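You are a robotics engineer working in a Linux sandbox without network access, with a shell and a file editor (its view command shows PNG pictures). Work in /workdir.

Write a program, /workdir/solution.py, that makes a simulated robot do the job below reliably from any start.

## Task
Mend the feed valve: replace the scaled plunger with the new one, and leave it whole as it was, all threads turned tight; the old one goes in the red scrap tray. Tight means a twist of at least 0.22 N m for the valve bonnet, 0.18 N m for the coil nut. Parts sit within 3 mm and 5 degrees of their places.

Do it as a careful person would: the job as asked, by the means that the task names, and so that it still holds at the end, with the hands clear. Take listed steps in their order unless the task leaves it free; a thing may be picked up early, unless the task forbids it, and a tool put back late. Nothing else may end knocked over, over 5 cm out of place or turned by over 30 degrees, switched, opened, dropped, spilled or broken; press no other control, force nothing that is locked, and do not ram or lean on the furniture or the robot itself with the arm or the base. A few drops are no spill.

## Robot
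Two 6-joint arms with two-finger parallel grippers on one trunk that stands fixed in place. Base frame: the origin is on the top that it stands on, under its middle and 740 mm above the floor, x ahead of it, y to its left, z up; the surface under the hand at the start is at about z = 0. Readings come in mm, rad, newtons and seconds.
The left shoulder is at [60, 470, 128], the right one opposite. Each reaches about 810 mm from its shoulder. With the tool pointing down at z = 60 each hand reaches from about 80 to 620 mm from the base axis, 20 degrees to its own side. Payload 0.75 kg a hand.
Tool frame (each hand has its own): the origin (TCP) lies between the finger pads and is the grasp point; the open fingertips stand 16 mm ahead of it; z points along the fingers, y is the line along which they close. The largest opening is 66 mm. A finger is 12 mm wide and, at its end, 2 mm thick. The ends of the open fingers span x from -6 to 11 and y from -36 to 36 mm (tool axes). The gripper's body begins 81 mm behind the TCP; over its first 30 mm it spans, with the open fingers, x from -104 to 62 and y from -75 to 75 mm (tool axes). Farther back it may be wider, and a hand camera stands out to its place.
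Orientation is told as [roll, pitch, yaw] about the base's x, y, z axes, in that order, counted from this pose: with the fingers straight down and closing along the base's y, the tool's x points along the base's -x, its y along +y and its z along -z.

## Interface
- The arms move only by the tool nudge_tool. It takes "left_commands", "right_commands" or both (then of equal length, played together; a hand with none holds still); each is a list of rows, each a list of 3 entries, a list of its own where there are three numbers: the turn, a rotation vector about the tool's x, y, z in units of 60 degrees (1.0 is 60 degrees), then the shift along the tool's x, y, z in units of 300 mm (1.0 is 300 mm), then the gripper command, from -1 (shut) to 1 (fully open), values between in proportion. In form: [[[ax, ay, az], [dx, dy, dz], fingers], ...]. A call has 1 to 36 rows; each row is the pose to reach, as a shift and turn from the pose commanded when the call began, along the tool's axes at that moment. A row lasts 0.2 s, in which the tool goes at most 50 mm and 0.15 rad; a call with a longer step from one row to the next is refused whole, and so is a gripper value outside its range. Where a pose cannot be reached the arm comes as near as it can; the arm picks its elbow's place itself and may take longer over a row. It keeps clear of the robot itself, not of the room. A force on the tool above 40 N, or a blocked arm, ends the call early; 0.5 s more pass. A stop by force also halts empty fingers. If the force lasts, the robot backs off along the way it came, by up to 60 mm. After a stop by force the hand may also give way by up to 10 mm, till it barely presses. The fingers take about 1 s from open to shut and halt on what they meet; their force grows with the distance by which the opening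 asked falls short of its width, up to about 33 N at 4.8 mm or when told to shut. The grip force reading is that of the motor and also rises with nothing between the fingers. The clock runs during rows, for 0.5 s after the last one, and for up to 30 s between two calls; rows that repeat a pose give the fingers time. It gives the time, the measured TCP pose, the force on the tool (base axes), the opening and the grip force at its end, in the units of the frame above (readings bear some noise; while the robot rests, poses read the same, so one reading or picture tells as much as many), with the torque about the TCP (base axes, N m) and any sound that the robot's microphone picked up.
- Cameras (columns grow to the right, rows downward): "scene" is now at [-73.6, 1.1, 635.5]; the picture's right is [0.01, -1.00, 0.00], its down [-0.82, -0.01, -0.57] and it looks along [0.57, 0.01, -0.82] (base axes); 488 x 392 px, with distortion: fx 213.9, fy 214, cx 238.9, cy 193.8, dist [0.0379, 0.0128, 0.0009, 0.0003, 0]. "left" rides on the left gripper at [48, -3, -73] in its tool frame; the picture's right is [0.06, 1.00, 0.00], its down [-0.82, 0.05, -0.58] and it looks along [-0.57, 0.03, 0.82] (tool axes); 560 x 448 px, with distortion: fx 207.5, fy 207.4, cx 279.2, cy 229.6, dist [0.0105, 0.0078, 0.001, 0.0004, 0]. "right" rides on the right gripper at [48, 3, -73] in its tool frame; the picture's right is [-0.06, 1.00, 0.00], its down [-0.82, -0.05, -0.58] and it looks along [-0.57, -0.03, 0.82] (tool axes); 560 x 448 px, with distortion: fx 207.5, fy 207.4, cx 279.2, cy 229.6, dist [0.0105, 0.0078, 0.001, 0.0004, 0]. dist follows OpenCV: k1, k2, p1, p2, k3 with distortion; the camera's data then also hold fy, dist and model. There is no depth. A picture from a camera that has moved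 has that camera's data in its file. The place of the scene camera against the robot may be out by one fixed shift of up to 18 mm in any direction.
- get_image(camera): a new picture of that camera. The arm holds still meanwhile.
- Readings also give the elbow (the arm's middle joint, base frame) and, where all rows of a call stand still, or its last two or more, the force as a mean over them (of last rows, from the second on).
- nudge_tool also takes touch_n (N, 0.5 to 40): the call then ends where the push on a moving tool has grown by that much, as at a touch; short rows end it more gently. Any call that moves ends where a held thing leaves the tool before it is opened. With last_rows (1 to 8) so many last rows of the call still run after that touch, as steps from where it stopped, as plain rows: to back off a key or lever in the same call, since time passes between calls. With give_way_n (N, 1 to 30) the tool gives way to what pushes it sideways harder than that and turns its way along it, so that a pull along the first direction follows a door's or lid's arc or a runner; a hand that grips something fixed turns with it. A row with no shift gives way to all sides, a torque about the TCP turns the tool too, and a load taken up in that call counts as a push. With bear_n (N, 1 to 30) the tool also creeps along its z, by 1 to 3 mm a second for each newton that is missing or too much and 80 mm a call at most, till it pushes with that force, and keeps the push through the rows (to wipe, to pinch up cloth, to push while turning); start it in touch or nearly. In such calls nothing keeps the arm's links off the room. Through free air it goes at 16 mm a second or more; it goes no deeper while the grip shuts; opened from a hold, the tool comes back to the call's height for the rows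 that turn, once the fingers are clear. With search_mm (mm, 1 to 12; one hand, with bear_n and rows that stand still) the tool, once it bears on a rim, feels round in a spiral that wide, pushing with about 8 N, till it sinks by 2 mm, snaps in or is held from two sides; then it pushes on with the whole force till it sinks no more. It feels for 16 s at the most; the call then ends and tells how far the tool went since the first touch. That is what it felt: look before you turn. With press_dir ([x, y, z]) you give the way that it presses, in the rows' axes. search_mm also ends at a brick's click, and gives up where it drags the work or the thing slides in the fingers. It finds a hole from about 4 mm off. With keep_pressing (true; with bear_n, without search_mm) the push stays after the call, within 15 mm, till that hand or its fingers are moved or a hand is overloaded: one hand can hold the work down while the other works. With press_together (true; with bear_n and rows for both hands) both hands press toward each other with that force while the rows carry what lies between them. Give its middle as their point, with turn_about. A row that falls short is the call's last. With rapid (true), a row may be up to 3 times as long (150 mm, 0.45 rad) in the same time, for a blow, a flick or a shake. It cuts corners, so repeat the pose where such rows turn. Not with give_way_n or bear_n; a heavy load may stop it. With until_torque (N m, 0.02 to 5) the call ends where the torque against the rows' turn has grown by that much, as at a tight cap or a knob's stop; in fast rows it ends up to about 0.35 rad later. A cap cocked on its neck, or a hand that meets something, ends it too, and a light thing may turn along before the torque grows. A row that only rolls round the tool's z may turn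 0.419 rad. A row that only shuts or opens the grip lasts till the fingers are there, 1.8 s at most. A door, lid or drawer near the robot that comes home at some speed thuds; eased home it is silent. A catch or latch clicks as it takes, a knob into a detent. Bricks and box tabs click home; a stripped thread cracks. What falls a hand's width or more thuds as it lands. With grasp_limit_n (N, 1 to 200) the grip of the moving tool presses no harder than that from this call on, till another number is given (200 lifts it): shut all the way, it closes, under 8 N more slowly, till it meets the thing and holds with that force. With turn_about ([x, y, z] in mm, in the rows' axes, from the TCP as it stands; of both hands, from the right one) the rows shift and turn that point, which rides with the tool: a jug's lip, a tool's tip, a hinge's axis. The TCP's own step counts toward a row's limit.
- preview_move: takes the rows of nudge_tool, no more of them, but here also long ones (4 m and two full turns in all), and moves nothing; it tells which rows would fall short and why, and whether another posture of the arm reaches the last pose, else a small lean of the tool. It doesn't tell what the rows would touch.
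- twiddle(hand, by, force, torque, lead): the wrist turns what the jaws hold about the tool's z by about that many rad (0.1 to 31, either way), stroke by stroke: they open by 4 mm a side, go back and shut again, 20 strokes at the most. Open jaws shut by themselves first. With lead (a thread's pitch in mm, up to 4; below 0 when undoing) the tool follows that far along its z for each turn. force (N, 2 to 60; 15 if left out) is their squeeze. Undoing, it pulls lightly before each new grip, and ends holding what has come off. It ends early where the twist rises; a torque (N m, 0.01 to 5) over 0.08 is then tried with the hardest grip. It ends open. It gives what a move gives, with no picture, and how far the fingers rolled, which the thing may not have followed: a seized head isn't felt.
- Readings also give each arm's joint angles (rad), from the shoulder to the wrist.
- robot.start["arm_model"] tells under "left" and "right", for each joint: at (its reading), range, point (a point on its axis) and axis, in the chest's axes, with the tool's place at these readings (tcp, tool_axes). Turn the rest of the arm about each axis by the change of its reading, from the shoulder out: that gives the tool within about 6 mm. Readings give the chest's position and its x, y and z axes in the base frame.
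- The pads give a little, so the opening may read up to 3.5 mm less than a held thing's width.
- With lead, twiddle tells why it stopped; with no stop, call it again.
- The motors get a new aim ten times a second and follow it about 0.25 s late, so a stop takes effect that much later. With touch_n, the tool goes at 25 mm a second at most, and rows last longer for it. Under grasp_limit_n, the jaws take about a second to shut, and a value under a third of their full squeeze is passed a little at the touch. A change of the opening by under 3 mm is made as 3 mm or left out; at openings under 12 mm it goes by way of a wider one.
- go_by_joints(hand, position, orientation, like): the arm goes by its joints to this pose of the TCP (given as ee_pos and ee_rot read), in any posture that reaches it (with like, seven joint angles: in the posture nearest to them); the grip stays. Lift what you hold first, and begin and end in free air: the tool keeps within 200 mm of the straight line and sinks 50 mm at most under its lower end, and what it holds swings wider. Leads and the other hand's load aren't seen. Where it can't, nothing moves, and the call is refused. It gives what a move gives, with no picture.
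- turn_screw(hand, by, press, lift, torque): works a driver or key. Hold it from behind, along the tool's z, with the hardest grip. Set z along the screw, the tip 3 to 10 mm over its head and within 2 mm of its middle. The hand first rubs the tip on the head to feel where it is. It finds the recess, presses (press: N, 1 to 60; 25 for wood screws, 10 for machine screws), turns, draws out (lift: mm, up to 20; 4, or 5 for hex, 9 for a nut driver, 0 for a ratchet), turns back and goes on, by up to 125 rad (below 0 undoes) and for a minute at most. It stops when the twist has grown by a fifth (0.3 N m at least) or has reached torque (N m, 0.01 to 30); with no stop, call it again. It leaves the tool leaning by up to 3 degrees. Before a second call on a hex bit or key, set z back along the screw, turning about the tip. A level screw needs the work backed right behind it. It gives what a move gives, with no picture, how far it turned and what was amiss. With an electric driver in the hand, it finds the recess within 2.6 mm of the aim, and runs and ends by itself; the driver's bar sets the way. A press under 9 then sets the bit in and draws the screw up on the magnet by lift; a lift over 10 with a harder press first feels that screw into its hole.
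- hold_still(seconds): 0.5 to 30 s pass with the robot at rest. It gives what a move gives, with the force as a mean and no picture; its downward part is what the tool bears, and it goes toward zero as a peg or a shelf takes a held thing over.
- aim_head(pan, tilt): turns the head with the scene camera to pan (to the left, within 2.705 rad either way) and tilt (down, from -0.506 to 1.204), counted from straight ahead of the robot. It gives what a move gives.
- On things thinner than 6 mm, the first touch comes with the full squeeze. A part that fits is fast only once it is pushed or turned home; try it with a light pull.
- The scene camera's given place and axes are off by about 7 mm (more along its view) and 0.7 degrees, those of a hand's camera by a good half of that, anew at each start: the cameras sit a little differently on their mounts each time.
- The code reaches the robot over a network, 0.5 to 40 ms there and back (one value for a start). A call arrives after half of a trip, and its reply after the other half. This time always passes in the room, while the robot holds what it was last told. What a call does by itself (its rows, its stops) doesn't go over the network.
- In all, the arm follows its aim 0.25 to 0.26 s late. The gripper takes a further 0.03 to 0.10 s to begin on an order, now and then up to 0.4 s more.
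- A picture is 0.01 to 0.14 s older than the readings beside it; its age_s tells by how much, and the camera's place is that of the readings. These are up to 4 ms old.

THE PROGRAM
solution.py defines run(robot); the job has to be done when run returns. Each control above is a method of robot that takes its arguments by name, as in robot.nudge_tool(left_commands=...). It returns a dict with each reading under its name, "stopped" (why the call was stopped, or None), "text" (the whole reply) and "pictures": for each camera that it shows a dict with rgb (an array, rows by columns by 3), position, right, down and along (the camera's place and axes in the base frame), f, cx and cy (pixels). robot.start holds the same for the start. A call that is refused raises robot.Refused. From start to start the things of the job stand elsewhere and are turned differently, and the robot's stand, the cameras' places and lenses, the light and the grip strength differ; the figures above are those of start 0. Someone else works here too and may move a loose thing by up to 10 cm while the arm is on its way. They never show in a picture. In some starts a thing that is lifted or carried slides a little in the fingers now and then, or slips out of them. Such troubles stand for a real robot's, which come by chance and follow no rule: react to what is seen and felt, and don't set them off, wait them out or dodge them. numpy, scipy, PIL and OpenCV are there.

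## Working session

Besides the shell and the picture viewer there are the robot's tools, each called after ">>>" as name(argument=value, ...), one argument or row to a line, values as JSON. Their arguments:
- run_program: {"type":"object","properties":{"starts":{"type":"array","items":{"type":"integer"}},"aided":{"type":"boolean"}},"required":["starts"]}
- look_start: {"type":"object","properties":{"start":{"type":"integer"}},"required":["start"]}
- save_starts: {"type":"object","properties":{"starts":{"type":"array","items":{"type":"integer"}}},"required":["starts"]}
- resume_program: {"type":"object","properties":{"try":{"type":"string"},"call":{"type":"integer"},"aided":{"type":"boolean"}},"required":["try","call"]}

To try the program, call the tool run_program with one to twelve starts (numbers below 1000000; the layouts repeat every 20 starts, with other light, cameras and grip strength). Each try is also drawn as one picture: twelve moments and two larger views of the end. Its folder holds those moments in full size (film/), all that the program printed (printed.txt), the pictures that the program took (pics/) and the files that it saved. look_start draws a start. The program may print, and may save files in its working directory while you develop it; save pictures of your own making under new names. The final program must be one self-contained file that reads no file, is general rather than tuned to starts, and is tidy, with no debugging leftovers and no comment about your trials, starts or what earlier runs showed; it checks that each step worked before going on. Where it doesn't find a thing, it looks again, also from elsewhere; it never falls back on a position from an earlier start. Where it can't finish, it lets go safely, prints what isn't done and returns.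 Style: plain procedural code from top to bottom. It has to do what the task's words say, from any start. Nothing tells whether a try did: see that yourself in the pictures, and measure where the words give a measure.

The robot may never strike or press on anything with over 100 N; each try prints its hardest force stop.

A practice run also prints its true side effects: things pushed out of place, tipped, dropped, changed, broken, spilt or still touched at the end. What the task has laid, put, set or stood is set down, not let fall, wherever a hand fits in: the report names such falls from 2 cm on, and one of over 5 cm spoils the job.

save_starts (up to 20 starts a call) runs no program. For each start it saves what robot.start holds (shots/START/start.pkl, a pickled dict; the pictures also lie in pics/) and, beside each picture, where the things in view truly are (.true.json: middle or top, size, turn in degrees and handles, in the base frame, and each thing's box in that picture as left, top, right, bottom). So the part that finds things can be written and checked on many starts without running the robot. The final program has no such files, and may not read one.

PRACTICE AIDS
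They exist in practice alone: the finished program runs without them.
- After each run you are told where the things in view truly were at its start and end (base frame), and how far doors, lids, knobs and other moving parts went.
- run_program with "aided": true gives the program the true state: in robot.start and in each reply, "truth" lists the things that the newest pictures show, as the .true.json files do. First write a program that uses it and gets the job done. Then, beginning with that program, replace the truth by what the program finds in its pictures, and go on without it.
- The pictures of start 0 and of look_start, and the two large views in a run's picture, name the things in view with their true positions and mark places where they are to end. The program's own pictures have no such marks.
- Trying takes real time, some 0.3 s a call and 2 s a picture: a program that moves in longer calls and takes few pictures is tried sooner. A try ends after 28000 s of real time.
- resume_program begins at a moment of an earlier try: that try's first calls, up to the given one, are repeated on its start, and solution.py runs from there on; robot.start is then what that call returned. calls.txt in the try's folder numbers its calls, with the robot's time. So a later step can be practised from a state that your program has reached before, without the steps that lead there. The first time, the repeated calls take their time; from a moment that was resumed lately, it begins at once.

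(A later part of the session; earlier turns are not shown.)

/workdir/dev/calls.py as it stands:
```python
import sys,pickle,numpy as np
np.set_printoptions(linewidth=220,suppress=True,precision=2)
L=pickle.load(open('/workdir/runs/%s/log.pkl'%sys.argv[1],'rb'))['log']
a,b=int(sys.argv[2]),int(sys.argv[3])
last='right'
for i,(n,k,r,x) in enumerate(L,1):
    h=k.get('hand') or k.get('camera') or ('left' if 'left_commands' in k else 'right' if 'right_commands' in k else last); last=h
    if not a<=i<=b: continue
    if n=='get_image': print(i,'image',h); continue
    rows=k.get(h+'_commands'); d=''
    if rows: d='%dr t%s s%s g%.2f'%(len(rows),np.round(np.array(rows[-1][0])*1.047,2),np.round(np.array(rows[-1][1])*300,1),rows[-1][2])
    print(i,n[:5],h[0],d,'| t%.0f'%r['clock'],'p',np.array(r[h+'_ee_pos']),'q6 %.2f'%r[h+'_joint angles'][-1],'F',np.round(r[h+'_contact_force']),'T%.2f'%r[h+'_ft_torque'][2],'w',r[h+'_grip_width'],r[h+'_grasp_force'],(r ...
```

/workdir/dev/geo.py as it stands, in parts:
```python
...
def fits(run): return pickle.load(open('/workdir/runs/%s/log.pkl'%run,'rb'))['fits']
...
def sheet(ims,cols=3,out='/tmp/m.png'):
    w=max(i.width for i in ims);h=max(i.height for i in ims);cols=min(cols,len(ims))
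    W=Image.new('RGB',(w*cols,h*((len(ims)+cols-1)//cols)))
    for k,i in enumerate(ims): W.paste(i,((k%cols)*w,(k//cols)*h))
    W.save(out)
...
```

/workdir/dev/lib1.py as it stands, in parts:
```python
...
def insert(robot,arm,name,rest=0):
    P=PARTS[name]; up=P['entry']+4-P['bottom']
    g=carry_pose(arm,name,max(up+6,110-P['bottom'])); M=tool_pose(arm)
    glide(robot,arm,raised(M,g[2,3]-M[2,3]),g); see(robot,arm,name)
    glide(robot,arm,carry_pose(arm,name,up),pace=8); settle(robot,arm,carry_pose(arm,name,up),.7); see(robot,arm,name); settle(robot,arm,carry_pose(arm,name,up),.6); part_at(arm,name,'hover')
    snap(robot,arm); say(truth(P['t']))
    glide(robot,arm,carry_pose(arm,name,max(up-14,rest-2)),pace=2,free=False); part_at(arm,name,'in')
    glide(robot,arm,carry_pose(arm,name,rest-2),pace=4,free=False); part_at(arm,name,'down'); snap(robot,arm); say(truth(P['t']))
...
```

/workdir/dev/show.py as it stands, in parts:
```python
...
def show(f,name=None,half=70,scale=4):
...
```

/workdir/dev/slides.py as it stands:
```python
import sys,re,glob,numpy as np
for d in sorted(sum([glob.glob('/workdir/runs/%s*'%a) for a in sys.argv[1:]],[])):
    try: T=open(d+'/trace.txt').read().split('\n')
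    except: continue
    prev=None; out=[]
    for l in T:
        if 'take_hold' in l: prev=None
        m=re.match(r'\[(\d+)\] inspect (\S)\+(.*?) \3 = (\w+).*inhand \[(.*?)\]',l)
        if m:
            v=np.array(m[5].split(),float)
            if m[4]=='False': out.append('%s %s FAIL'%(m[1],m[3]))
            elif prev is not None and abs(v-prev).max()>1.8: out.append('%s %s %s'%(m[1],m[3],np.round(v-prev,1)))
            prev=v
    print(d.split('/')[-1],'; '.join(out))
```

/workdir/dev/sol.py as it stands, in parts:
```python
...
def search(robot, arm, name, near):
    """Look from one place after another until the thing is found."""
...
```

>>> run_program(
  starts=[18,4,3,5,6,9,10,11],
)

```text
start 18: the program ran to its end; ended at 702 s after 465 calls; force stops 0; side effects: none; picture: runs/027_start18/film.png
truly, at the start (base frame, mm): new plunger middle [326.0, -185.0, 38.0], turned -114.0 degrees; valve coil middle [359.0, 80.0, 101.0], turned -90.0 degrees; coil washer middle [355.0, 80.0, 126.0], turned -90.0 degrees; valve bonnet middle [355.0, 80.0, 102.0], turned -90.0 degrees; coil nut middle [355.0, 80.0, 137.0], turned -90.0 degrees; red scrap tray top [405.0, 290.0, 16.0], turned -180.0 degrees; feed valve body middle [355.0, 80.0, 43.0], turned -90.0 degrees; red scrap tray middle [405.0, 290.0, 26.0], turned -90.0 degrees; valve kit board middle [355.0, 80.0, 14.0], turned -90.0 degrees; valve leaflet middle [637.0, 295.0, 133.0], turned -90.0 degrees; red plug middle [224.0, 538.0, 7.0], turned -90.0 degrees
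truly, at the end (base frame, mm): valve coil middle [359.0, 80.0, 101.0], turned -91.0 degrees; coil washer middle [356.0, 80.0, 126.0], turned -97.0 degrees; valve bonnet middle [355.0, 80.0, 102.0], turned 12.0 degrees; coil nut middle [355.0, 80.0, 137.0], turned -12.0 degrees; scaled plunger middle [405.0, 290.0, 42.0], turned -90.0 degrees; red scrap tray top [405.0, 290.0, 16.0], turned -180.0 degrees; blue work t-shirt middle [358.0, -458.0, 48.0], its own corners (two of the hem, then the upper outer ends) [[349.0, -365.0, 9.0], [377.0, -468.0, 6.0], [228.0, -377.0, 16.0], [417.0, -389.0, 5.0]], the middle of its top edge [326.0, -567.0, 9.0], 12% lying open; white laundry tote middle [335.0, -466.0, 38.0], turned -180.0 degrees; red scrap tray middle [405.0, 290.0, 26.0], turned -90.0 degrees; feed valve body middle [355.0, 80.0, 43.0], turned -90.0 degrees; red plug middle [224.0, 538.0, 7.0], turned -90.0 degrees; valve kit board middle [355.0, 80.0, 14.0], turned -90.0 degrees; red plug middle [224.0, 562.0, 7.0], turned -90.0 degrees; yellow plug middle [224.0, 585.0, 7.0], turned -90.0 degrees; red lead middle [381.0, 551.0, 3.0]; yellow plug middle [224.0, 609.0, 7.0], turned -90.0 degrees
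bonnet: twist 0.56 N m, 0.0 mm above its place
nut: twist 0.37 N m, 0.0 mm above its place

start 4: the program ran to its end; ended at 706 s after 458 calls; force stops 0; side effects: none; picture: runs/027_start4/film.png
truly, at the start (base frame, mm): new plunger middle [265.0, -200.0, 38.0], turned -66.0 degrees; valve coil middle [360.0, 30.0, 101.0], turned -90.0 degrees; coil washer middle [355.0, 30.0, 126.0], turned -90.0 degrees; valve bonnet middle [355.0, 30.0, 102.0], turned -90.0 degrees; coil nut middle [355.0, 30.0, 137.0], turned -90.0 degrees; red scrap tray top [405.0, 240.0, 16.0], turned -180.0 degrees; feed valve body middle [355.0, 30.0, 43.0], turned -90.0 degrees; red scrap tray middle [405.0, 240.0, 26.0], turned -90.0 degrees; valve kit board middle [355.0, 30.0, 14.0], turned -90.0 degrees; valve leaflet middle [647.0, 264.0, 133.0], turned -90.0 degrees; red plug middle [224.0, 488.0, 7.0], turned -90.0 degrees; red lead middle [381.0, 500.0, 3.0]; red plug middle [224.0, 512.0, 7.0], turned -90.0 degrees
truly, at the end (base frame, mm): valve coil middle [360.0, 31.0, 101.0], turned -90.0 degrees; coil washer middle [355.0, 30.0, 126.0], turned -96.0 degrees; valve bonnet middle [355.0, 30.0, 102.0], turned 11.0 degrees; coil nut middle [355.0, 30.0, 137.0], turned 92.0 degrees; scaled plunger middle [407.0, 241.0, 42.0], turned -91.0 degrees; red scrap tray top [405.0, 240.0, 16.0], turned 180.0 degrees; red plug middle [224.0, 488.0, 7.0], turned -90.0 degrees; red scrap tray middle [405.0, 240.0, 26.0], turned -90.0 degrees; red plug middle [224.0, 512.0, 7.0], turned -90.0 degrees; blue work t-shirt middle [358.0, -508.0, 48.0], its own corners (two of the hem, then the upper outer ends) [[349.0, -415.0, 9.0], [377.0, -519.0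, 6.0], [228.0, -428.0, 16.0], [417.0, -439.0, 5.0]], the middle of its top edge [325.0, -617.0, 9.0], 12% lying open; yellow plug middle [224.0, 535.0, 7.0], turned -90.0 degrees; white laundry tote middle [335.0, -516.0, 38.0], turned -180.0 degrees; yellow plug middle [224.0, 559.0, 7.0], turned -90.0 degrees; red lead middle [381.0, 500.0, 3.0]; green plug middle [224.0, 582.0, 7.0], turned -90.0 degrees; yellow lead middle [381.0, 548.0, 3.0]
bonnet: twist 0.57 N m, 0.0 mm above its place
nut: twist 0.39 N m, 0.0 mm above its place

start 3: the program ran to its end; ended at 725 s after 474 calls; force stops 0; side effects: none; picture: runs/027_start3/film.png
truly, at the start (base frame, mm): new plunger middle [299.0, -128.0, 38.0], turned -34.0 degrees; valve coil middle [360.0, -20.0, 101.0], turned -90.0 degrees; coil washer middle [355.0, -20.0, 126.0], turned -90.0 degrees; valve bonnet middle [355.0, -20.0, 102.0], turned -90.0 degrees; coil nut middle [355.0, -20.0, 137.0], turned -90.0 degrees; red scrap tray top [405.0, 190.0, 16.0], turned -180.0 degrees; feed valve body middle [355.0, -20.0, 43.0], turned -90.0 degrees; valve kit board middle [355.0, -20.0, 14.0], turned -90.0 degrees; red scrap tray middle [405.0, 190.0, 26.0], turned -90.0 degrees; valve leaflet middle [637.0, 195.0, 133.0], turned -90.0 degrees; red plug middle [224.0, 438.0, 7.0], turned -90.0 degrees
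truly, at the end (base frame, mm): new plunger middle [355.0, -20.0, 84.0], turned -35.0 degrees; valve coil middle [360.0, -19.0, 101.0], turned -91.0 degrees; coil washer middle [354.0, -20.0, 126.0], turned -91.0 degrees; valve bonnet middle [355.0, -20.0, 102.0], turned 5.0 degrees; coil nut middle [355.0, -20.0, 137.0], turned 85.0 degrees; scaled plunger middle [406.0, 190.0, 42.0], turned -89.0 degrees; red scrap tray top [405.0, 190.0, 16.0], turned -180.0 degrees; red plug middle [224.0, 438.0, 7.0], turned -90.0 degrees; red plug middle [224.0, 462.0, 7.0], turned -90.0 degrees; red scrap tray middle [405.0, 190.0, 26.0], turned -90.0 degrees; yellow plug middle [224.0, 485.0, 7.0], turned -90.0 degrees; yellow plug middle [224.0, 509.0, 7.0], turned -90.0 degrees; red lead middle [381.0, 451.0, 3.0]; green plug middle [224.0, 532.0, 7.0], turned -90.0 degrees; blue work t-shirt middle [358.0, -558.0, 48.0], its own corners (two of the hem, then the upper outer ends) [[349.0, -465.0, 9.0], [377.0, -568.0, 6.0], [228.0, -477.0, 16.0], [417.0, -489.0, 5.0]], the middle of its top edge [326.0, -667.0, 9.0], 12% lying open; yellow lead middle [381.0, 498.0, 3.0]
bonnet: twist 0.62 N m, 0.0 mm above its place
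nut: twist 0.39 N m, 0.0 mm above its place

start 5: the program ran to its end; ended at 350 s after 228 calls; force stops 0; side effects: feed plunger is still touched; picture: runs/027_start5/film.png
truly, at the start (base frame, mm): new plunger middle [287.0, -272.0, 38.0], turned -36.0 degrees; valve coil middle [360.0, -20.0, 101.0], turned -90.0 degrees; coil washer middle [355.0, -20.0, 126.0], turned -90.0 degrees; valve bonnet middle [355.0, -20.0, 102.0], turned -90.0 degrees; coil nut middle [355.0, -20.0, 137.0], turned -90.0 degrees; red scrap tray top [405.0, 190.0, 16.0], turned -180.0 degrees; feed valve body middle [355.0, -20.0, 43.0], turned -90.0 degrees; valve kit board middle [355.0, -20.0, 14.0], turned -90.0 degrees; red scrap tray middle [405.0, 190.0, 26.0], turned -90.0 degrees; valve leaflet middle [644.0, 198.0, 133.0], turned -91.0 degrees; red plug middle [224.0, 438.0, 7.0], turned -90.0 degrees
truly, at the end (base frame, mm): new plunger middle [286.0, -272.0, 153.0], turned -35.0 degrees; valve coil middle [405.0, -245.0, 34.0], turned -90.0 degrees; coil washer middle [385.0, -154.0, 16.0], turned -90.0 degrees; valve bonnet middle [476.0, -155.0, 56.0], turned 10.0 degrees; coil nut middle [265.0, -155.0, 19.0], turned 125.0 degrees; scaled plunger middle [407.0, 189.0, 42.0], turned -89.0 degrees; red scrap tray top [405.0, 190.0, 16.0], turned -180.0 degrees; red plug middle [224.0, 438.0, 7.0], turned -90.0 degrees; red plug middle [224.0, 462.0, 7.0], turned -90.0 degrees; feed valve body middle [355.0, -20.0, 43.0], turned -89.0 degrees; red scrap tray middle [405.0, 190.0, 26.0], turned -90.0 degrees; yellow plug middle [224.0, 485.0, 7.0], turned -90.0 degrees; valve kit board middle [355.0, -20.0, 14.0], turned -90.0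 degrees; red lead middle [381.0, 451.0, 3.0]; yellow plug middle [224.0, 509.0, 7.0], turned -90.0 degrees; blue work t-shirt middle [358.0, -558.0, 48.0], its own corners (two of the hem, then the upper outer ends) [[349.0, -465.0, 9.0], [377.0, -568.0, 6.0], [228.0, -477.0, 16.0], [417.0, -489.0, 5.0]], the middle of its top edge [326.0, -667.0, 9.0], 12% lying open
FAILED a pose is out of reach ['mend', 'move_part', 'install', 'put_on', 'travel', 'glide', 'straight_path']

start 6: the program ran to its end; ended at 457 s after 322 calls; force stops 0; side effects: feed plunger is still touched; picture: runs/027_start6/film.png
truly, at the start (base frame, mm): new plunger middle [275.0, 2.0, 38.0], turned 3.0 degrees; valve coil middle [360.0, -20.0, 101.0], turned -90.0 degrees; coil washer middle [355.0, -20.0, 126.0], turned -90.0 degrees; valve bonnet middle [355.0, -20.0, 102.0], turned -90.0 degrees; coil nut middle [355.0, -20.0, 137.0], turned -90.0 degrees; red scrap tray top [405.0, 190.0, 16.0], turned -180.0 degrees; feed valve body middle [355.0, -20.0, 43.0], turned -90.0 degrees; red scrap tray middle [405.0, 190.0, 26.0], turned -90.0 degrees; valve kit board middle [355.0, -20.0, 14.0], turned -90.0 degrees; valve leaflet middle [646.0, 189.0, 133.0], turned -90.0 degrees; red plug middle [224.0, 438.0, 7.0], turned -90.0 degrees; red lead middle [381.0, 451.0, 3.0]; red plug middle [224.0, 462.0, 7.0], turned -90.0 degrees
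truly, at the end (base frame, mm): new plunger middle [356.0, -16.0, 89.0], turned -3.0 degrees; valve coil middle [284.0, -244.0, 34.0], turned -90.0 degrees; coil washer middle [383.0, -155.0, 16.0], turned -180.0 degrees; valve bonnet middle [371.0, -245.0, 56.0], turned 14.0 degrees; coil nut middle [263.0, -153.0, 19.0], turned 113.0 degrees; scaled plunger middle [407.0, 189.0, 42.0], turned -89.0 degrees; red scrap tray top [405.0, 190.0, 16.0], turned -180.0 degrees; feed valve body middle [355.0, -19.0, 43.0], turned -90.0 degrees; valve kit board middle [355.0, -20.0, 14.0], turned -90.0 degrees; red scrap tray middle [405.0, 190.0, 26.0], turned -90.0 degrees; red plug middle [224.0, 438.0, 7.0], turned -90.0 degrees; red plug middle [224.0, 462.0, 7.0], turned -90.0 degrees; yellow plug middle [224.0, 485.0, 7.0], turned -90.0 degrees; yellow plug middle [224.0, 509.0, 7.0], turned -90.0 degrees; red lead middle [381.0, 451.0, 3.0]; green plug middle [224.0, 532.0, 7.0], turned -90.0 degrees
FAILED the new plunger does not go into its place ['mend', 'move_part', 'install', 'put_on']

start 9: the program ran to its end; ended at 690 s after 448 calls; force stops 0; side effects: none; picture: runs/027_start9/film.png
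truly, at the start (base frame, mm): new plunger middle [306.0, -119.0, 38.0], turned 107.0 degrees; valve coil middle [360.0, -20.0, 101.0], turned -90.0 degrees; coil washer middle [355.0, -20.0, 126.0], turned -90.0 degrees; valve bonnet middle [355.0, -20.0, 102.0], turned -90.0 degrees; coil nut middle [355.0, -20.0, 137.0], turned -90.0 degrees; red scrap tray top [405.0, 190.0, 16.0], turned -180.0 degrees; feed valve body middle [355.0, -20.0, 43.0], turned -90.0 degrees; red scrap tray middle [405.0, 190.0, 26.0], turned -90.0 degrees; valve kit board middle [355.0, -20.0, 14.0], turned -90.0 degrees; valve leaflet middle [639.0, 191.0, 133.0], turned -90.0 degrees; red plug middle [224.0, 438.0, 7.0], turned -90.0 degrees; red lead middle [381.0, 450.0, 3.0]; red plug middle [224.0, 462.0, 7.0], turned -90.0 degrees
truly, at the end (base frame, mm): valve coil middle [359.0, -21.0, 101.0], turned -91.0 degrees; coil washer middle [356.0, -20.0, 126.0], turned -93.0 degrees; valve bonnet middle [355.0, -20.0, 102.0], turned 13.0 degrees; coil nut middle [355.0, -20.0, 137.0], turned 92.0 degrees; scaled plunger middle [408.0, 187.0, 42.0], turned -89.0 degrees; red scrap tray top [406.0, 190.0, 16.0], turned -180.0 degrees; red plug middle [224.0, 438.0, 7.0], turned -90.0 degrees; red plug middle [224.0, 462.0, 7.0], turned -90.0 degrees; red scrap tray middle [406.0, 190.0, 26.0], turned -90.0 degrees; yellow plug middle [224.0, 485.0, 7.0], turned -90.0 degrees; red lead middle [381.0, 450.0, 3.0]; yellow plug middle [224.0, 509.0, 7.0], turned -90.0 degrees; green plug middle [224.0, 532.0, 7.0], turned -90.0 degrees; blue work t-shirt middle [358.0, -558.0, 48.0], its own corners (two of the hem, then the upper outer ends) [[349.0, -465.0, 9.0], [377.0,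 -569.0, 6.0], [228.0, -478.0, 16.0], [417.0, -489.0, 5.0]], the middle of its top edge [325.0, -667.0, 9.0], 12% lying open; yellow lead middle [381.0, 498.0, 3.0]; green plug middle [224.0, 556.0, 7.0], turned -90.0 degrees
  [92] STOPPED stopped in row 6 (right hand): the held thing left the tool; the commanded pose is now the measured one
  [92] heard: thud
the nut is not where it should be; looking for it
bonnet: twist 0.54 N m, 0.0 mm above its place
nut: twist 0.38 N m, 0.0 mm above its place

start 10: the program ran to its end; ended at 724 s after 488 calls; force stops 0; side effects: none; picture: runs/027_start10/film.png
truly, at the start (base frame, mm): new plunger middle [276.0, -230.0, 38.0], turned 124.0 degrees; valve coil middle [360.0, -20.0, 101.0], turned -90.0 degrees; coil washer middle [355.0, -20.0, 126.0], turned -90.0 degrees; valve bonnet middle [355.0, -20.0, 102.0], turned -90.0 degrees; coil nut middle [355.0, -20.0, 137.0], turned -90.0 degrees; red scrap tray top [405.0, 190.0, 16.0], turned -180.0 degrees; feed valve body middle [355.0, -20.0, 43.0], turned -90.0 degrees; red scrap tray middle [405.0, 190.0, 26.0], turned -90.0 degrees; valve kit board middle [355.0, -20.0, 14.0], turned -90.0 degrees; valve leaflet middle [644.0, 158.0, 133.0], turned -89.0 degrees; red plug middle [224.0, 438.0, 7.0], turned -90.0 degrees; red lead middle [381.0, 451.0, 3.0]; red plug middle [224.0, 462.0, 7.0], turned -90.0 degrees
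truly, at the end (base frame, mm): valve coil middle [359.0, -21.0, 101.0], turned -91.0 degrees; coil washer middle [355.0, -21.0, 126.0], turned -40.0 degrees; valve bonnet middle [355.0, -20.0, 102.0], turned 22.0 degrees; coil nut middle [355.0, -20.0, 137.0], turned 79.0 degrees; scaled plunger middle [407.0, 189.0, 42.0], turned -89.0 degrees; red scrap tray top [405.0, 190.0, 16.0], turned -180.0 degrees; red plug middle [224.0, 438.0, 7.0], turned -90.0 degrees; red plug middle [224.0, 462.0, 7.0], turned -90.0 degrees; yellow plug middle [224.0, 485.0, 7.0], turned -90.0 degrees; red scrap tray middle [405.0, 190.0, 26.0], turned -90.0 degrees; yellow plug middle [224.0, 509.0, 7.0], turned -90.0 degrees; red lead middle [381.0, 451.0, 3.0]; green plug middle [224.0, 532.0, 7.0], turned -90.0 degrees; blue work t-shirt middle [358.0, -558.0, 48.0], its own corners (two of the hem, then the upper outer ends) [[349.0, -465.0, 9.0], [377.0, -568.0, 6.0], [228.0, -477.0, 16.0], [417.0, -489.0, 5.0]], the middle of its top edge [326.0, -667.0, 9.0], 12% lying open; green plug middle [224.0, 556.0, 7.0], turned -90.0 degrees; yellow lead middle [381.0, 498.0, 3.0]
bonnet: twist 0.51 N m, 0.0 mm above its place
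nut: twist 0.39 N m, 0.0 mm above its place

start 11: the program ran to its end; ended at 348 s after 220 calls; force stops 0; side effects: feed plunger is still touched; picture: runs/027_start11/film.png
truly, at the start (base frame, mm): new plunger middle [324.0, -271.0, 38.0], turned -117.0 degrees; valve coil middle [360.0, -20.0, 101.0], turned -90.0 degrees; coil washer middle [355.0, -20.0, 126.0], turned -90.0 degrees; valve bonnet middle [355.0, -20.0, 102.0], turned -90.0 degrees; coil nut middle [355.0, -20.0, 137.0], turned -90.0 degrees; red scrap tray top [405.0, 190.0, 16.0], turned -180.0 degrees; red scrap tray middle [405.0, 190.0, 26.0], turned -90.0 degrees; feed valve body middle [355.0, -20.0, 43.0], turned -90.0 degrees; valve kit board middle [355.0, -20.0, 14.0], turned -90.0 degrees; valve leaflet middle [643.0, 187.0, 133.0], turned -89.0 degrees; red plug middle [224.0, 438.0, 7.0], turned -90.0 degrees; red lead middle [381.0, 450.0, 3.0]; red plug middle [224.0, 462.0, 7.0], turned -90.0 degrees; yellow plug middle [224.0, 485.0, 7.0], turned -90.0 degrees
truly, at the end (base frame, mm): new plunger middle [322.0, -270.0, 152.0], turned -116.0 degrees; valve coil middle [480.0, -154.0, 34.0], turned -90.0 degrees; coil washer middle [385.0, -153.0, 16.0], turned 177.0 degrees; valve bonnet middle [432.0, -259.0, 56.0], turned 11.0 degrees; coil nut middle [265.0, -153.0, 19.0], turned 133.0 degrees; scaled plunger middle [419.0, 171.0, 23.0], turned -145.0 degrees; red scrap tray top [405.0, 190.0, 16.0], turned -180.0 degrees; feed valve body middle [355.0, -20.0, 43.0], turned -89.0 degrees; red plug middle [224.0, 438.0, 7.0], turned -90.0 degrees; red scrap tray middle [405.0, 190.0, 26.0], turned -90.0 degrees; valve kit board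 middle [355.0, -20.0, 14.0], turned -90.0 degrees; red plug middle [224.0, 462.0, 7.0], turned -90.0 degrees; yellow plug middle [224.0, 485.0, 7.0], turned -90.0 degrees; blue work t-shirt middle [358.0, -558.0, 48.0], its own corners (two of the hem, then the upper outer ends) [[349.0, -465.0, 9.0], [377.0, -569.0, 6.0], [228.0, -478.0, 16.0], [417.0, -489.0, 5.0]], the middle of its top edge [325.0, -667.0, 9.0], 12% lying open; red lead middle [381.0, 450.0, 3.0]; yellow plug middle [224.0, 509.0, 7.0], turned -90.0 degrees
FAILED a pose is out of reach ['mend', 'move_part', 'install', 'put_on', 'travel', 'glide', 'straight_path']
```

```bash
cd /workdir; python3 dev/slides.py 027; tail -7 runs/027_start5/trace.txt | cut -c1-160; echo; sed -n '/pick_up r new/,$p' runs/027_start6/trace.txt | cut -c1-160 | head -48
```

```text
027_start10 
027_start11 201 old plunger [ 1.5  0.  -3.3]; 220 new plunger [ 4.1  0.9 -4.7]
027_start18 128 coil [0. 0. 6.]; 213 new plunger [-2.6 -0.8  3.8]; 241 bonnet [-0.3  0.   2.6]
027_start3 
027_start4 
027_start5 228 new plunger [ 0.7  0.  -3.3]
027_start6 
027_start9 331 coil [0.  0.  2.3]
[224] inspect r new plunger = True boa 0.96 new 0.60 at [ -68.  -252.4   12. ] tilt [0. 0.]
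[224] settle r = None [-0.6 -0.2 -1.3]
[225] take_hold r new plunger = True 12.7
[226] inspect r+new plunger new plunger = True boa 1.00 new 0.69 at [ -53.  -238.4    5.5] tilt [-11.2  -9.9] inhand [-5.1 -0.2  9.6]
[226] > install r+new plunger
[226] > put_on r+new plunger
[228] inspect r+new plunger new plunger = True boa 1.00 new 0.90 at [ -45.4 -229.   129.5] tilt [-24.4 -23.7] inhand [-4.4 -0.2  6.3]

[226] > pick_up r new plunger
[229] spot r new plunger = True boa 0.71 bod 0.80 new 0.36 at [-80.1  21.8  12. ] tilt [-0.  0.]
[231] inspect r new plunger = True boa 0.85 bod 0.65 new 0.41 at [-80.1  22.1  12. ] tilt [-0.  0.]
[232] settle r = None [ 0.4 -0.  -0.5]
[233] take_hold r new plunger = True 12.6
[234] inspect r+new plunger new plunger = True boa 0.87 bod 0.74 new 0.47 at [-78.1  30.   18.4] tilt [ -4.9 -14. ] inhand [ 5.7  0.2 -5.1]
[234] > install r+new plunger
[234] > put_on r+new plunger
[236] inspect r+new plunger new plunger = True boa 0.73 bod 0.77 new 0.83 at [-80.4  21.4 115.4] tilt [-2.3 -4.7] inhand [ 7.3  0.1 -4.6]
[238] inspect r+new plunger new plunger = True boa 0.59 bod 0.81 new 0.74 at [ -0.4  -1.  115.8] tilt [0.3 0.1] inhand [ 7.4  0.3 -4.3]
[239] settle r+new plunger = None [-0.1  0.4  0.8]
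[240] inspect r+new plunger new plunger = True boa 0.60 bod 0.77 new 0.71 at [ 0.  -0.2 77.1] tilt [-0.2  0. ] inhand [ 7.7  0.  -4.7]
[240] settle r+new plunger = None [-0.2  0.4  0.9]
[242] lower_in r+new plunger = False at [-0.2 -0.7 62.6] tilt [-0.3 -0.1] inhand [ 7.7  0.  -4.7]
[243] inspect r+new plunger new plunger = True boa 0.62 bod 0.73 new 0.73 at [-0.5 -0.2 62.9] tilt [-0.  -0.2] inhand [ 7.5  0.1 -4.7]
[245] settle r+new plunger = None [-0.5  0.2  0.8]
[246] inspect r+new plunger new plunger = True boa 0.60 bod 0.77 new 0.76 at [-0.1 -0.5 66.4] tilt [0.2 0.4] inhand [ 7.7  0.1 -4.9]
[246] settle r+new plunger = None [-0.2  0.5  0.6]
[247] lower_in r+new plunger = False at [ 0.1 -0.6 63.2] tilt [-0.3 -0.3] inhand [ 7.7  0.1 -4.9]
[248] inspect r+new plunger new plunger = True boa 0.64 bod 0.74 new 0.73 at [-0.1 -0.8 63.1] tilt [-0.2 -0.2] inhand [ 7.6  0.2 -4.9]
[253] settle r+new plunger = None [ 0.3 -0.1  0.7]
[254] inspect r+new plunger new plunger = True boa 0.59 bod 0.80 new 0.72 at [-0.6 -1.  66.1] tilt [0.5 0.5] inhand [ 7.6  0.1 -4.8]
[255] settle r+new plunger = None [ 0.2 -0.4  0. ]
[256] lower_in r+new plunger = False at [-1.  -0.2 62.7] tilt [ 0.1 -0. ] inhand [ 7.6  0.1 -4.8]
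[257] inspect r+new plunger new plunger = True boa 0.55 bod 0.77 new 0.71 at [-0.4 -0.5 62.9] tilt [0.1 0. ] inhand [ 7.5  0.1 -4.7]
[264] settle r+new plunger = None [0.8 0.7 0.5]
[265] inspect r+new plunger new plunger = True boa 0.60 bod 0.77 new 0.69 at [-0.4  0.2 66.8] tilt [ 0.1 -0. ] inhand [ 7.7  0.  -5. ]
[269] settle r+new plunger = None [ 0.1 -0.1 -0.2]
[270] lower_in r+new plunger = False at [ 0.5  1.5 63.3] tilt [-0.4 -0.7] inhand [ 7.7  0.  -5. ]
[271] inspect r+new plunger new plunger = True boa 0.59 bod 0.77 new 0.67 at [ 0.4  1.6 63.4] tilt [-0.2 -0.3] inhand [ 7.2  0.2 -5.1]
[278] settle r+new plunger = None [-1.5 -0.1 -0.1]
[279] inspect r+new plunger new plunger = True boa 0.52 bod 0.73 new 0.66 at [ 0.5  0.8 67.5] tilt [-0.3  0.3] inhand [ 7.1 -0.1 -5.3]
[285] settle r+new plunger = None [-1.3  0.2 -0.1]
[286] lower_in r+new plunger = False at [-0.5  0.8 63.1] tilt [-0.  -0.5] inhand [ 7.1 -0.1 -5.3]
[287] inspect r+new plunger new plunger = True boa 0.51 bod 0.72 new 0.73 at [-0.3  0.2 63.5] tilt [ 0.1 -0.6] inhand [ 7.5 -0.  -5.4]
[289] settle r+new plunger = None [ 0.5 -0.3 -1. ]
[290] inspect r+new plunger new plunger = True boa 0.54 bod 0.69 new 0.72 at [-0.2 -0.4 68.8] tilt [ 0.  -0.2] inhand [ 8.2 -0.1 -6.2]
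[296] settle r+new plunger = None [ 0.3 -0.6 -0.9]
[297] lower_in r+new plunger = False at [ 0.6 -0.  64.8] tilt [-0.5 -0.5] inhand [ 8.2 -0.1 -6.2]
[298] inspect r+new plunger new plunger = True boa 0.62 bod 0.70 new 0.72 at [-0.3 -0.1 64.3] tilt [-0.1 -0.3] inhand [ 7.9  0.  -6.1]
[300] settle r+new plunger = None [-0.2 -0.1  0.5]
[301] inspect r+new plunger new plunger = True boa 0.52 bod 0.79 new 0.72 at [-0.3  0.7 68.8] tilt [-0.2  0.1] inhand [ 8.2 -0.1 -6.4]
[302] settle r+new plunger = None [-0.   0.4 -0.5]
[303] lower_in r+new plunger = False at [ 0.  -0.  64.2] tilt [ 0.1 -0.4] inhand [ 8.2 -0.1 -6.4]
[304] inspect r+new plunger new plunger = True boa 0.56 bod 0.76 new 0.71 at [-0.1  0.3 64.6] tilt [ 0.3 -0.4] inhand [ 8.1 -0.1 -6.5]
[306] settle r+new plunger = None [ 0.6 -0.3 -0.1]
[307] inspect r+new plunger new plunger = True boa 0.52 bod 0.72 new 0.72 at [-1.2 -0.9 69.2] tilt [0.1 0.3] inhand [ 8.6 -0.1 -6.9]
[307] settle r+new plunger = None [ 0.4  0.1 -0.6]
```

```bash
cd /workdir && sed -n '/unscrew r nut/,/take_off r washer/p' runs/027_start9/trace.txt | grep -v settle | cut -c1-160; python3 dev/calls.py 027_start9 86 94 | cut -c1-170; echo; sed -n '/take_off l old/,/pick_up r new/p' runs/027_start11/trace.txt | cut -c1-160
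```

```text
[28] > unscrew r nut
[83] inspect r nut = True boa 0.66 bod 0.81 coi 0.97 was 0.95 nut 0.97 at [  0.1   0.3 136.8] tilt [0. 0.]
[83] check_on_valve r nut = 7.050434091097969 
[85] take_hold r nut = True 26.7
[86] inspect r+nut nut = True boa 0.64 bod 0.84 coi 0.96 was 1.00 nut 0.98 at [  0.5   0.1 136.7] tilt [0.2 0.2] inhand [-1.1 -0.3  0.2]
[89] inspect r+nut nut = True boa 0.73 bod 0.77 coi 0.86 was 1.00 nut 0.98 at [ -0.4  -0.7 160.6] tilt [0.1 0.3] inhand [-1.  -0.2 -0. ]
[89] > park r+nut
[91] is_bare r+nut = True [-120 -180]
[91] > set_down r+nut
[93] > find_again r+nut nut
[94] > withdraw r
[95] > search r nut
[97] take_bearings r = True boa 0.93
[97] spot r nut = True boa 0.93 nut 1.00 at [-121.8 -179.    12. ] tilt [-0. -0.]
[97] > pick_up r nut
[100] spot r nut = True boa 1.00 nut 1.00 at [-121.7 -178.8   12. ] tilt [-0. -0.]
[102] inspect r nut = True boa 1.00 nut 0.97 at [-121.7 -178.8   12. ] tilt [-0.  0.]
[105] take_hold r nut = True 26.0
[106] inspect r+nut nut = True boa 1.00 nut 0.93 at [-121.6 -179.7   11.9] tilt [ 0.2 -0.1] inhand [-0.6 -0.3 -0.2]
[106] > park r+nut
[108] is_bare r+nut = True [-120 -180]
[108] > set_down r+nut
[110] inspect r+nut nut = True boa 1.00 nut 0.96 at [-118.9 -179.8   27.2] tilt [-0.1  0.1] inhand [-0.6 -0.3 -0. ]
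[114] > take_off r washer
86 image right
87 nudge r 7r t[ 0.02  0.01 -0.02] s[-0.3  0.2  1.7] g-1.00 | t147 p [352.2 -15.8 168.1] q6 1.02 F [-5. -8. -3.] T-0.07 w 26.7 33.2 
88 nudge r 5r t[ 0.  0. -0.] s[ -0.2   0.2 -13.5] g-1.00 | t148 p [351.8 -16.1 180.3] q6 1.02 F [ -9. -13.  -5.] T-0.04 w 26.7 32.7 
89 image right
90 nudge r 10r t[-0.   -0.    0.01] s[ 121.4 -180.4   -4.1] g-1.00 | t151 p [ 230.9 -194.8  176.5] q6 1.03 F [4. 4. 0.] T0.07 w 26.0 32.9 
91 image right
92 nudge r 8r t[ 0.01  0.01 -0.  ] s[  1.2  -6.5 135.9] g-1.00 | t153 p [ 231.6 -194.4   61.1] q6 1.03 F [1. 1. 2.] T-0.04 w 0.0 24.0 stopped in row 6 (right hand): the h
93 go_by r  | t154 p [ 231.6 -194.5   61. ] q6 1.03 F [-0.  0. -1.] T-0.02 w 0.0 23.1 
94 nudge r 2r t[0. 0. 0.] s[0 0 0] g0.46 | t156 p [ 231.7 -194.4   61.1] q6 1.03 F [-0.  0. -1.] T-0.02 w 48.4 0.0 

[190] > take_off l old plunger
[193] inspect l old plunger = True boa 0.78 bod 0.76 old 0.75 at [-0.4  0.6 58.5] tilt [-0.1  0.3]
[193] check_on_valve l old plunger = 0.0 
[193] settle l = None [-0.1  1.2 -1.5]
[195] inspect l old plunger = True boa 0.74 bod 0.75 old 0.78 at [-0.7  1.1 58.4] tilt [-0.4  0.8]
[196] settle l = None [-0.1 -0.2  0.6]
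[196] settle l = None [-0.1 -0.2  0.6]
[197] take_hold l old plunger = True 12.5
[198] inspect l+old plunger old plunger = True boa 0.70 bod 0.76 old 0.60 at [-1.   1.2 58.4] tilt [-0.6  0.7] inhand [ 1.8 -0.2 -1. ]
[201] inspect l+old plunger old plunger = True boa 0.73 bod 0.78 old 0.69 at [ 0.9 -1.5 90.1] tilt [-3.2  4.2] inhand [ 3.3 -0.2 -4.3]
[201] > scrap l+old plunger
[203] spot_tray l+old plunger = True [ 49. 212.]
[203] > set_down l+old plunger
[205] inspect l+old plunger old plunger = True boa 0.62 bod 0.62 old 0.78 at [ 51.8 210.8  31.6] tilt [-0.6  0.1] inhand [ 3.4 -0.4 -4. ]
[210] > pick_up r new plunger
```

```bash
cd /workdir && python3 - <<'E'
import sys; sys.path.insert(0,'dev')
from show import *
ims=[]
for run,ns in (('027_start5',(226,228)),('027_start6',(234,236,243)),('027_start11',(201,205,220))):
    F=fits(run)
    for n in ns:
        f=[f for f in F if f['n']==n][-1]; ims+=show(f,None,55,3.6)
sheet(ims,4)
E
```

```text
(no output)
```

View /tmp/m.png

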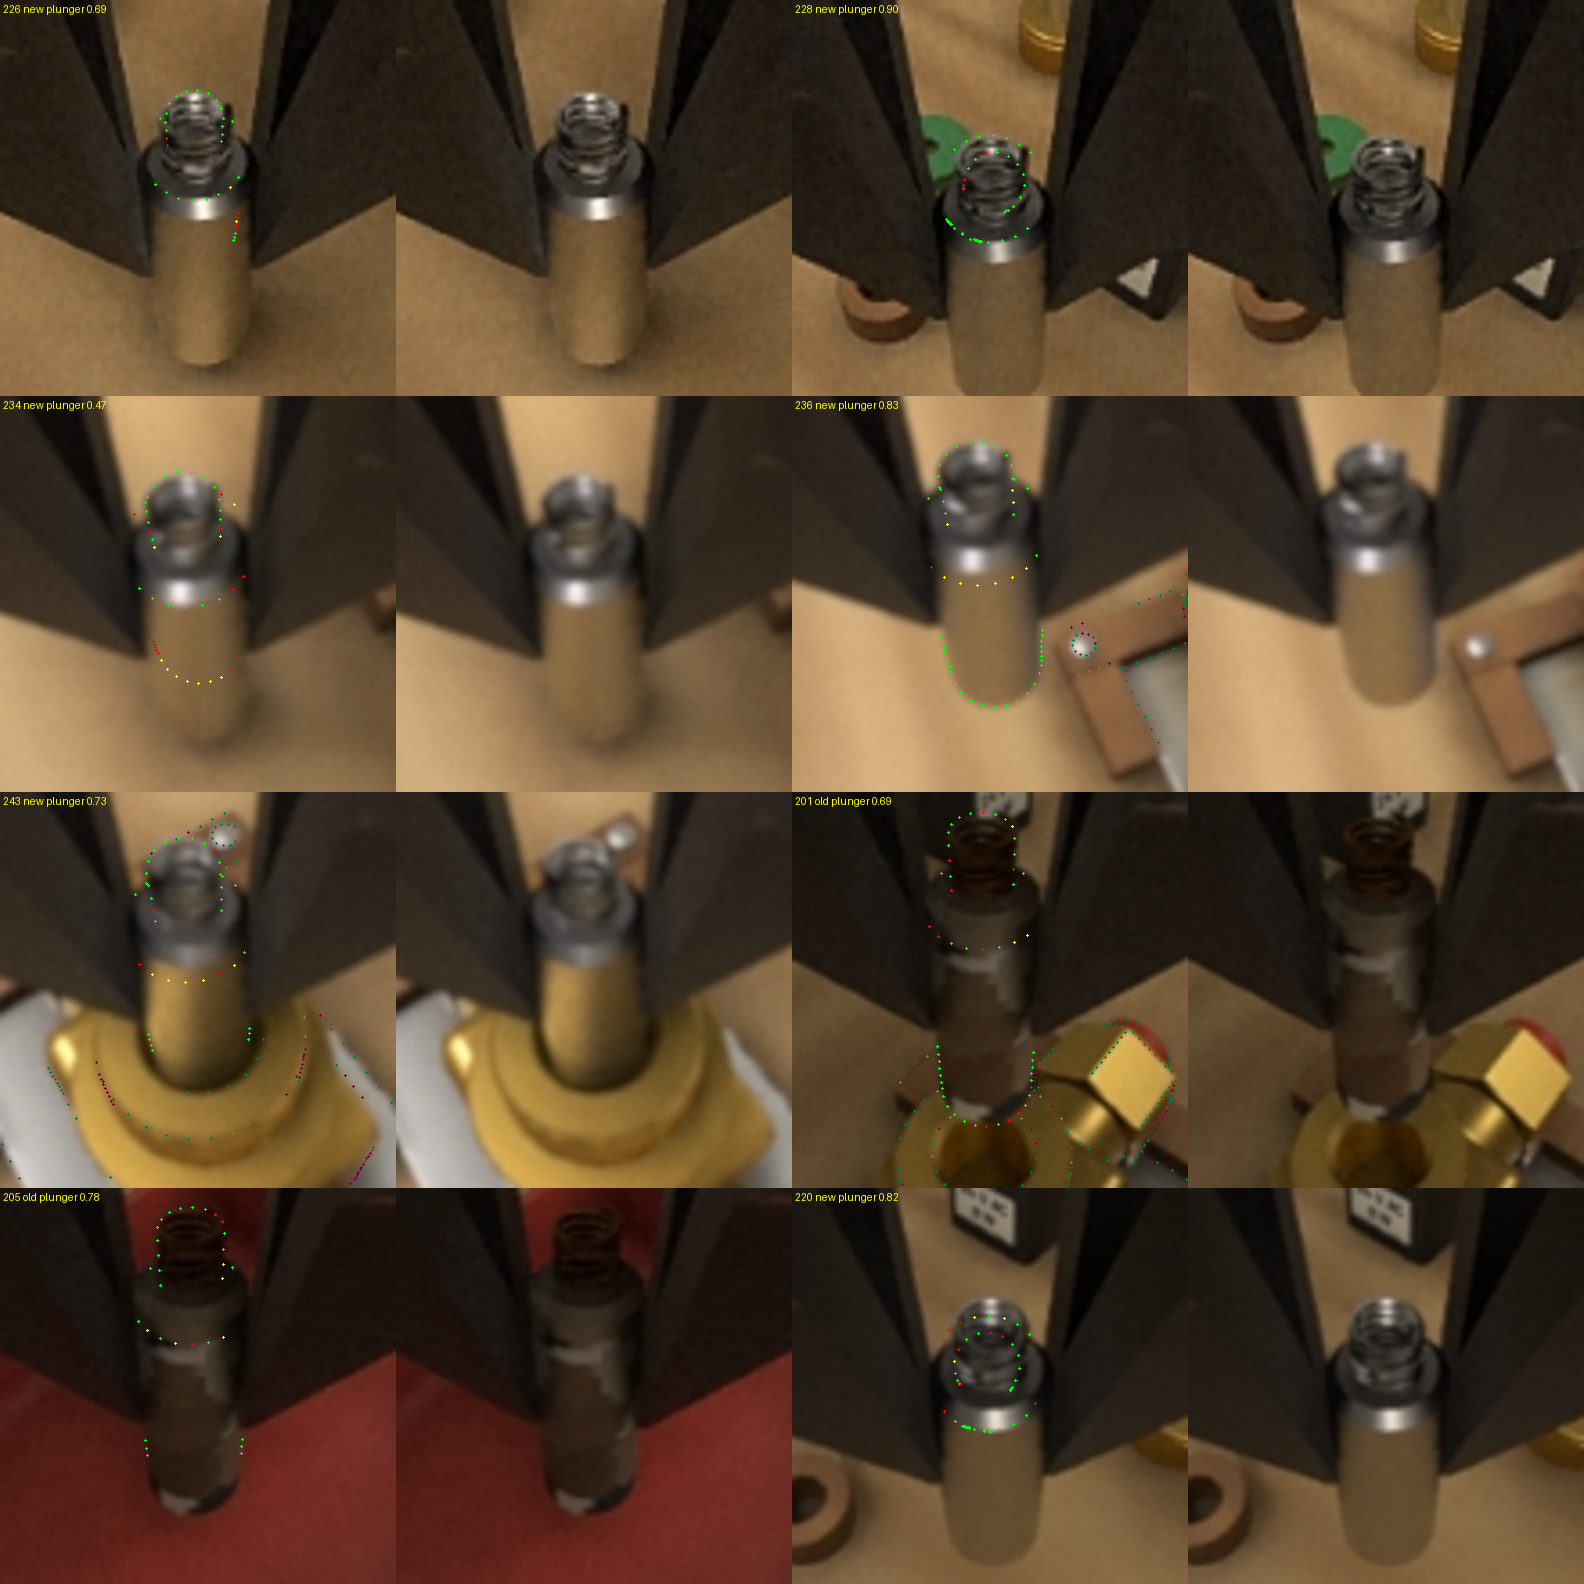

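```bash
cd /workdir && for s in 6 10 11 3 9; do echo "start $s"; sed -n '/take_off r nut/,/take_hold r nut/p' runs/027_start$s/trace.txt | grep settle | sed 's/.*None//' | tr -d '\n'; echo; grep "inspect.* washer" runs/027_start$s/trace.txt | head -3 | sed 's/.*was/was/'; done; python3 - <<'E'
import re,glob,numpy as np
V=[]
for f in glob.glob('/workdir/runs/027*/trace.txt'):
    for l in open(f):
        m=re.search(r'settle .* = None \[(.*)\]',l)
        if m: V.append(np.array(m[1].split(),float))
V=np.array(V); r=np.hypot(V[:,0],V[:,1]); print(len(V),np.percentile(r,[50,90,97,99,100]),np.percentile(V[:,2],[0,1,5,50,95,99,100]))
E
python3 dev/calls.py 027_start6 30 62 | grep -v image | cut -c1-140 | awk '{print $1,$4,$(NF-12),$(NF-11),$(NF-10),$(NF-9),$(NF-8),$(NF-7),$(NF-6),$(NF-5),$(NF-4),$(NF-3),$(NF-1)}' | head -34
```

```text
start 6
 [-0.1  1.   0.2] [-0.3 -0.3  0.5] [1.  0.4 0.7] [1.4 1.7 4.3] [-0.7 -0.4 -1.2] [ 0.2 -0.6 -0.1] [-0.  -0.3  0.3] [-0.3 -0.3  0.3] [-0.   0.1  0.4] [-0.8  0.9  0.9] [-0.5 -0.6 -0.7] [-0.4 -0.5 -0.7] [-0.4  0.2  0.2] [-0.4 -0.3 -0.4]
was 0.91 at [ -0.3  -0.2 124.1] tilt [-0. -0.]
was 0.80 at [ -0.2  -0.2 121.9] tilt [-0. -0.]
was 0.82 at [ -0.8  -0.7 123.4] tilt [-0.1 -0.8] inhand [5.3 0.  0.1]
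start 10
 [ 0.5 -0.1 -1.5] [-0.1 -0.7  1.1] [-0.   0.4  0.2] [ 0.4 -0.3  0.1] [-0.4 -0.3 -0.2] [-0.5  0.9  1.1] [-0.4 -0.4  1. ] [ 0.6 -0.7 -0.4] [-0.2  0.3  0. ] [-0.7 -0.8 -0.8] [-0.9 -0.1 -0.9]
was 0.98 at [ -1.   -0.5 123. ] tilt [-0.2 -0.1]
was 1.00 at [ -1.   -0.5 121.9] tilt [-0.2 -0.1]
was 1.00 at [ -1.1  -0.6 122.8] tilt [ 0.1 -0.2] inhand [ 2.9 -0.   0.6]
start 11
 [-0.3  0.1  0.6] [ 0.4 -0.2 -0.1] [-0.7  0.6  0.3] [-0.8 -0.  -1. ] [ 0.7  0.6 -1.9] [-0.5  0.3  1.1] [-0.6 -0.4 -1.2] [ 0.1 -0.8 -1.2] [ 0.   0.4 -0.1] [-1.  -0.5 -0.6] [-0.2 -0.7  0. ]
was 1.00 at [ -0.6  -0.1 123.2] tilt [-0.1 -0. ]
was 0.96 at [ -0.6  -0.1 121.9] tilt [-0.1 -0. ]
was 0.95 at [  0.1  -0.9 122.2] tilt [ 0.1 -0.4] inhand [ 3.4 -0.2  1. ]
start 3
 [-0.9 -0.1 -1.9] [ 0.5 -0.2 -0.7] [ 0.3 -0.7 -1. ] [ 0.1 -1.  -0.9] [-0.1  0.2 -0.1] [-0.7  0.9 -0.8] [-0.4  0.1 -1.4] [-0.6 -0.   0.7] [ 0.3 -0.3 -1.7] [-0.7  0.2  0.7] [ 0.7 -0.2 -0.9]
was 1.00 at [ -0.7  -0.4 123.3] tilt [-0.1 -0.1]
was 1.00 at [ -0.6  -0.4 121.9] tilt [-0.1 -0.1]
was 0.87 at [ -0.6  -0.2 122.9] tilt [-0.3  0. ] inhand [ 3.3 -0.  -1.4]
start 9
 [ 0.1  0.8 -0.5] [-0.6  0.2  0.9] [0.1 1.  0.3] [-0.2 -0.5 -0.2] [-0.6  0.  -0.6] [-0.6  0.1  0. ] [-0.1  0.   1.4] [-1.1  0.  -0.7] [ 0.3  0.2 -1.8] [ 0.1 -0.2 -0.2] [ 0.6 -0.3  0.3]
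was 1.00 at [ -0.5  -0.1 123.2] tilt [-0.1 -0. ]
was 0.96 at [ -0.4  -0.1 121.9] tilt [-0.1 -0. ]
was 1.00 at [ -1.3  -0.5 122.9] tilt [-0.9 -0.2] inhand [ 4.2 -0.1  1.7]
377 [0.58309519 1.1        1.2083046  1.35640958 2.20227155] [-2.3   -1.9   -1.4   -0.1    1.4    2.024  4.3  ]
30 5r [356.1 -22.1 145.1] q6 2.59 F [5. 7. 0.] T0.06 38.1
31 2r [358. -19.3 147.6] q6 2.59 F [-4. -6. -4.] T0.03 38.1
32 2r -21.9 144.5] q6 2.59 F [ 0. -1. 2.] T-0.08 38.1
33 2r -22.9 144.6] q6 2.58 F [ 4. 8. 10.] T-0.15 27.0
34 6r -24.9 144.7] q6 2.02 F [ 6. 7. 10.] T-0.19 26.3
35 12r -23.3 145.4] q6 -2.58 F [ 2. 5. 12.] T-0.14 26.3
36 2r [354. -22.8 145.1] q6 -2.58 F [5. 7. 3.] T0.07 38.5
37 13r [355. -22.4 138.9] q6 2.59 F [3. 5. 2.] T0.10 38.5
38 4r [357.1 -20.9 149.6] q6 2.58 F [-2. -1. -4.] T-0.10 38.5
39 2r -21.2 144. ] q6 2.59 F [-4. -7. -1.] T0.11 38.5
40 2r -20. 148.7] q6 2.59 F [ 0. 0. -3.] T0.09 38.5
41 2r [356.4 -23.4 142.8] q6 2.59 F [-6. -9. -2.] T-0.05 38.5
42 2r -23.7 142.3] q6 2.59 F [ -7. -12. 0.] T-0.10 33.3
43 2r [356.8 -23.1 142.5] q6 2.59 F [5. 6. 3.] T-0.02 38.5
44 6r -22.6 171.7] q6 2.59 F [ -7. -12. -5.] T-0.02 38.5
45 5r -22.1 171.8] q6 0.99 F [ -6. -11. -4.] T-0.08 38.5
46 2r -22.4 168.8] q6 0.99 F [ 0. 1. -2.] T0.02 44.4
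47 4r -21.3 171.6] q6 0.98 F [ 9. 14. 4.] T-0.10 44.4
49 5r [356.8 -21.3 146.3] q6 0.99 F [10. 15. 3.] T0.09 44.4
51 5r [356. -22.3 146.3] q6 2.59 F [-0. 0. -3.] T0.11 44.4
52 2r [357.9 -20.6 146.5] q6 2.59 F [-0. -1. -2.] T-0.08 44.4
53 2r [356.4 -22.8 147.1] q6 2.60 F [-5. -7. -4.] T0.09 44.4
54 2r -21.2 146. ] q6 2.59 F [-4. -6. -2.] T-0.07 44.4
55 2r [357.2 -21.2 145.9] q6 2.59 F [-0. -3. 3.] T-0.06 26.3
56 6r -21.2 146. ] q6 2.01 F [-2. -4. 3.] T-0.13 26.3
57 12r [357.6 -21.7 146.6] q6 -2.58 F [-3. -5. 3.] T-0.13 26.3
58 2r [358.5 -21. 146.3] q6 -2.59 F [5. 7. 3.] T0.09 38.1
59 13r [357. -19.6 142.6] q6 2.59 F [4. 7. 2.] T0.07 38.1
60 4r 150. ] q6 2.59 F [ 0. 2. -3.] T-0.09 38.1
61 2r [357.1 -21. 148.2] q6 2.59 F [-0. -1. 2.] T0.06 38.1
62 2r -21.2 145.3] q6 2.59 F [ -7. -10. -0.] T0.06 26.3
```

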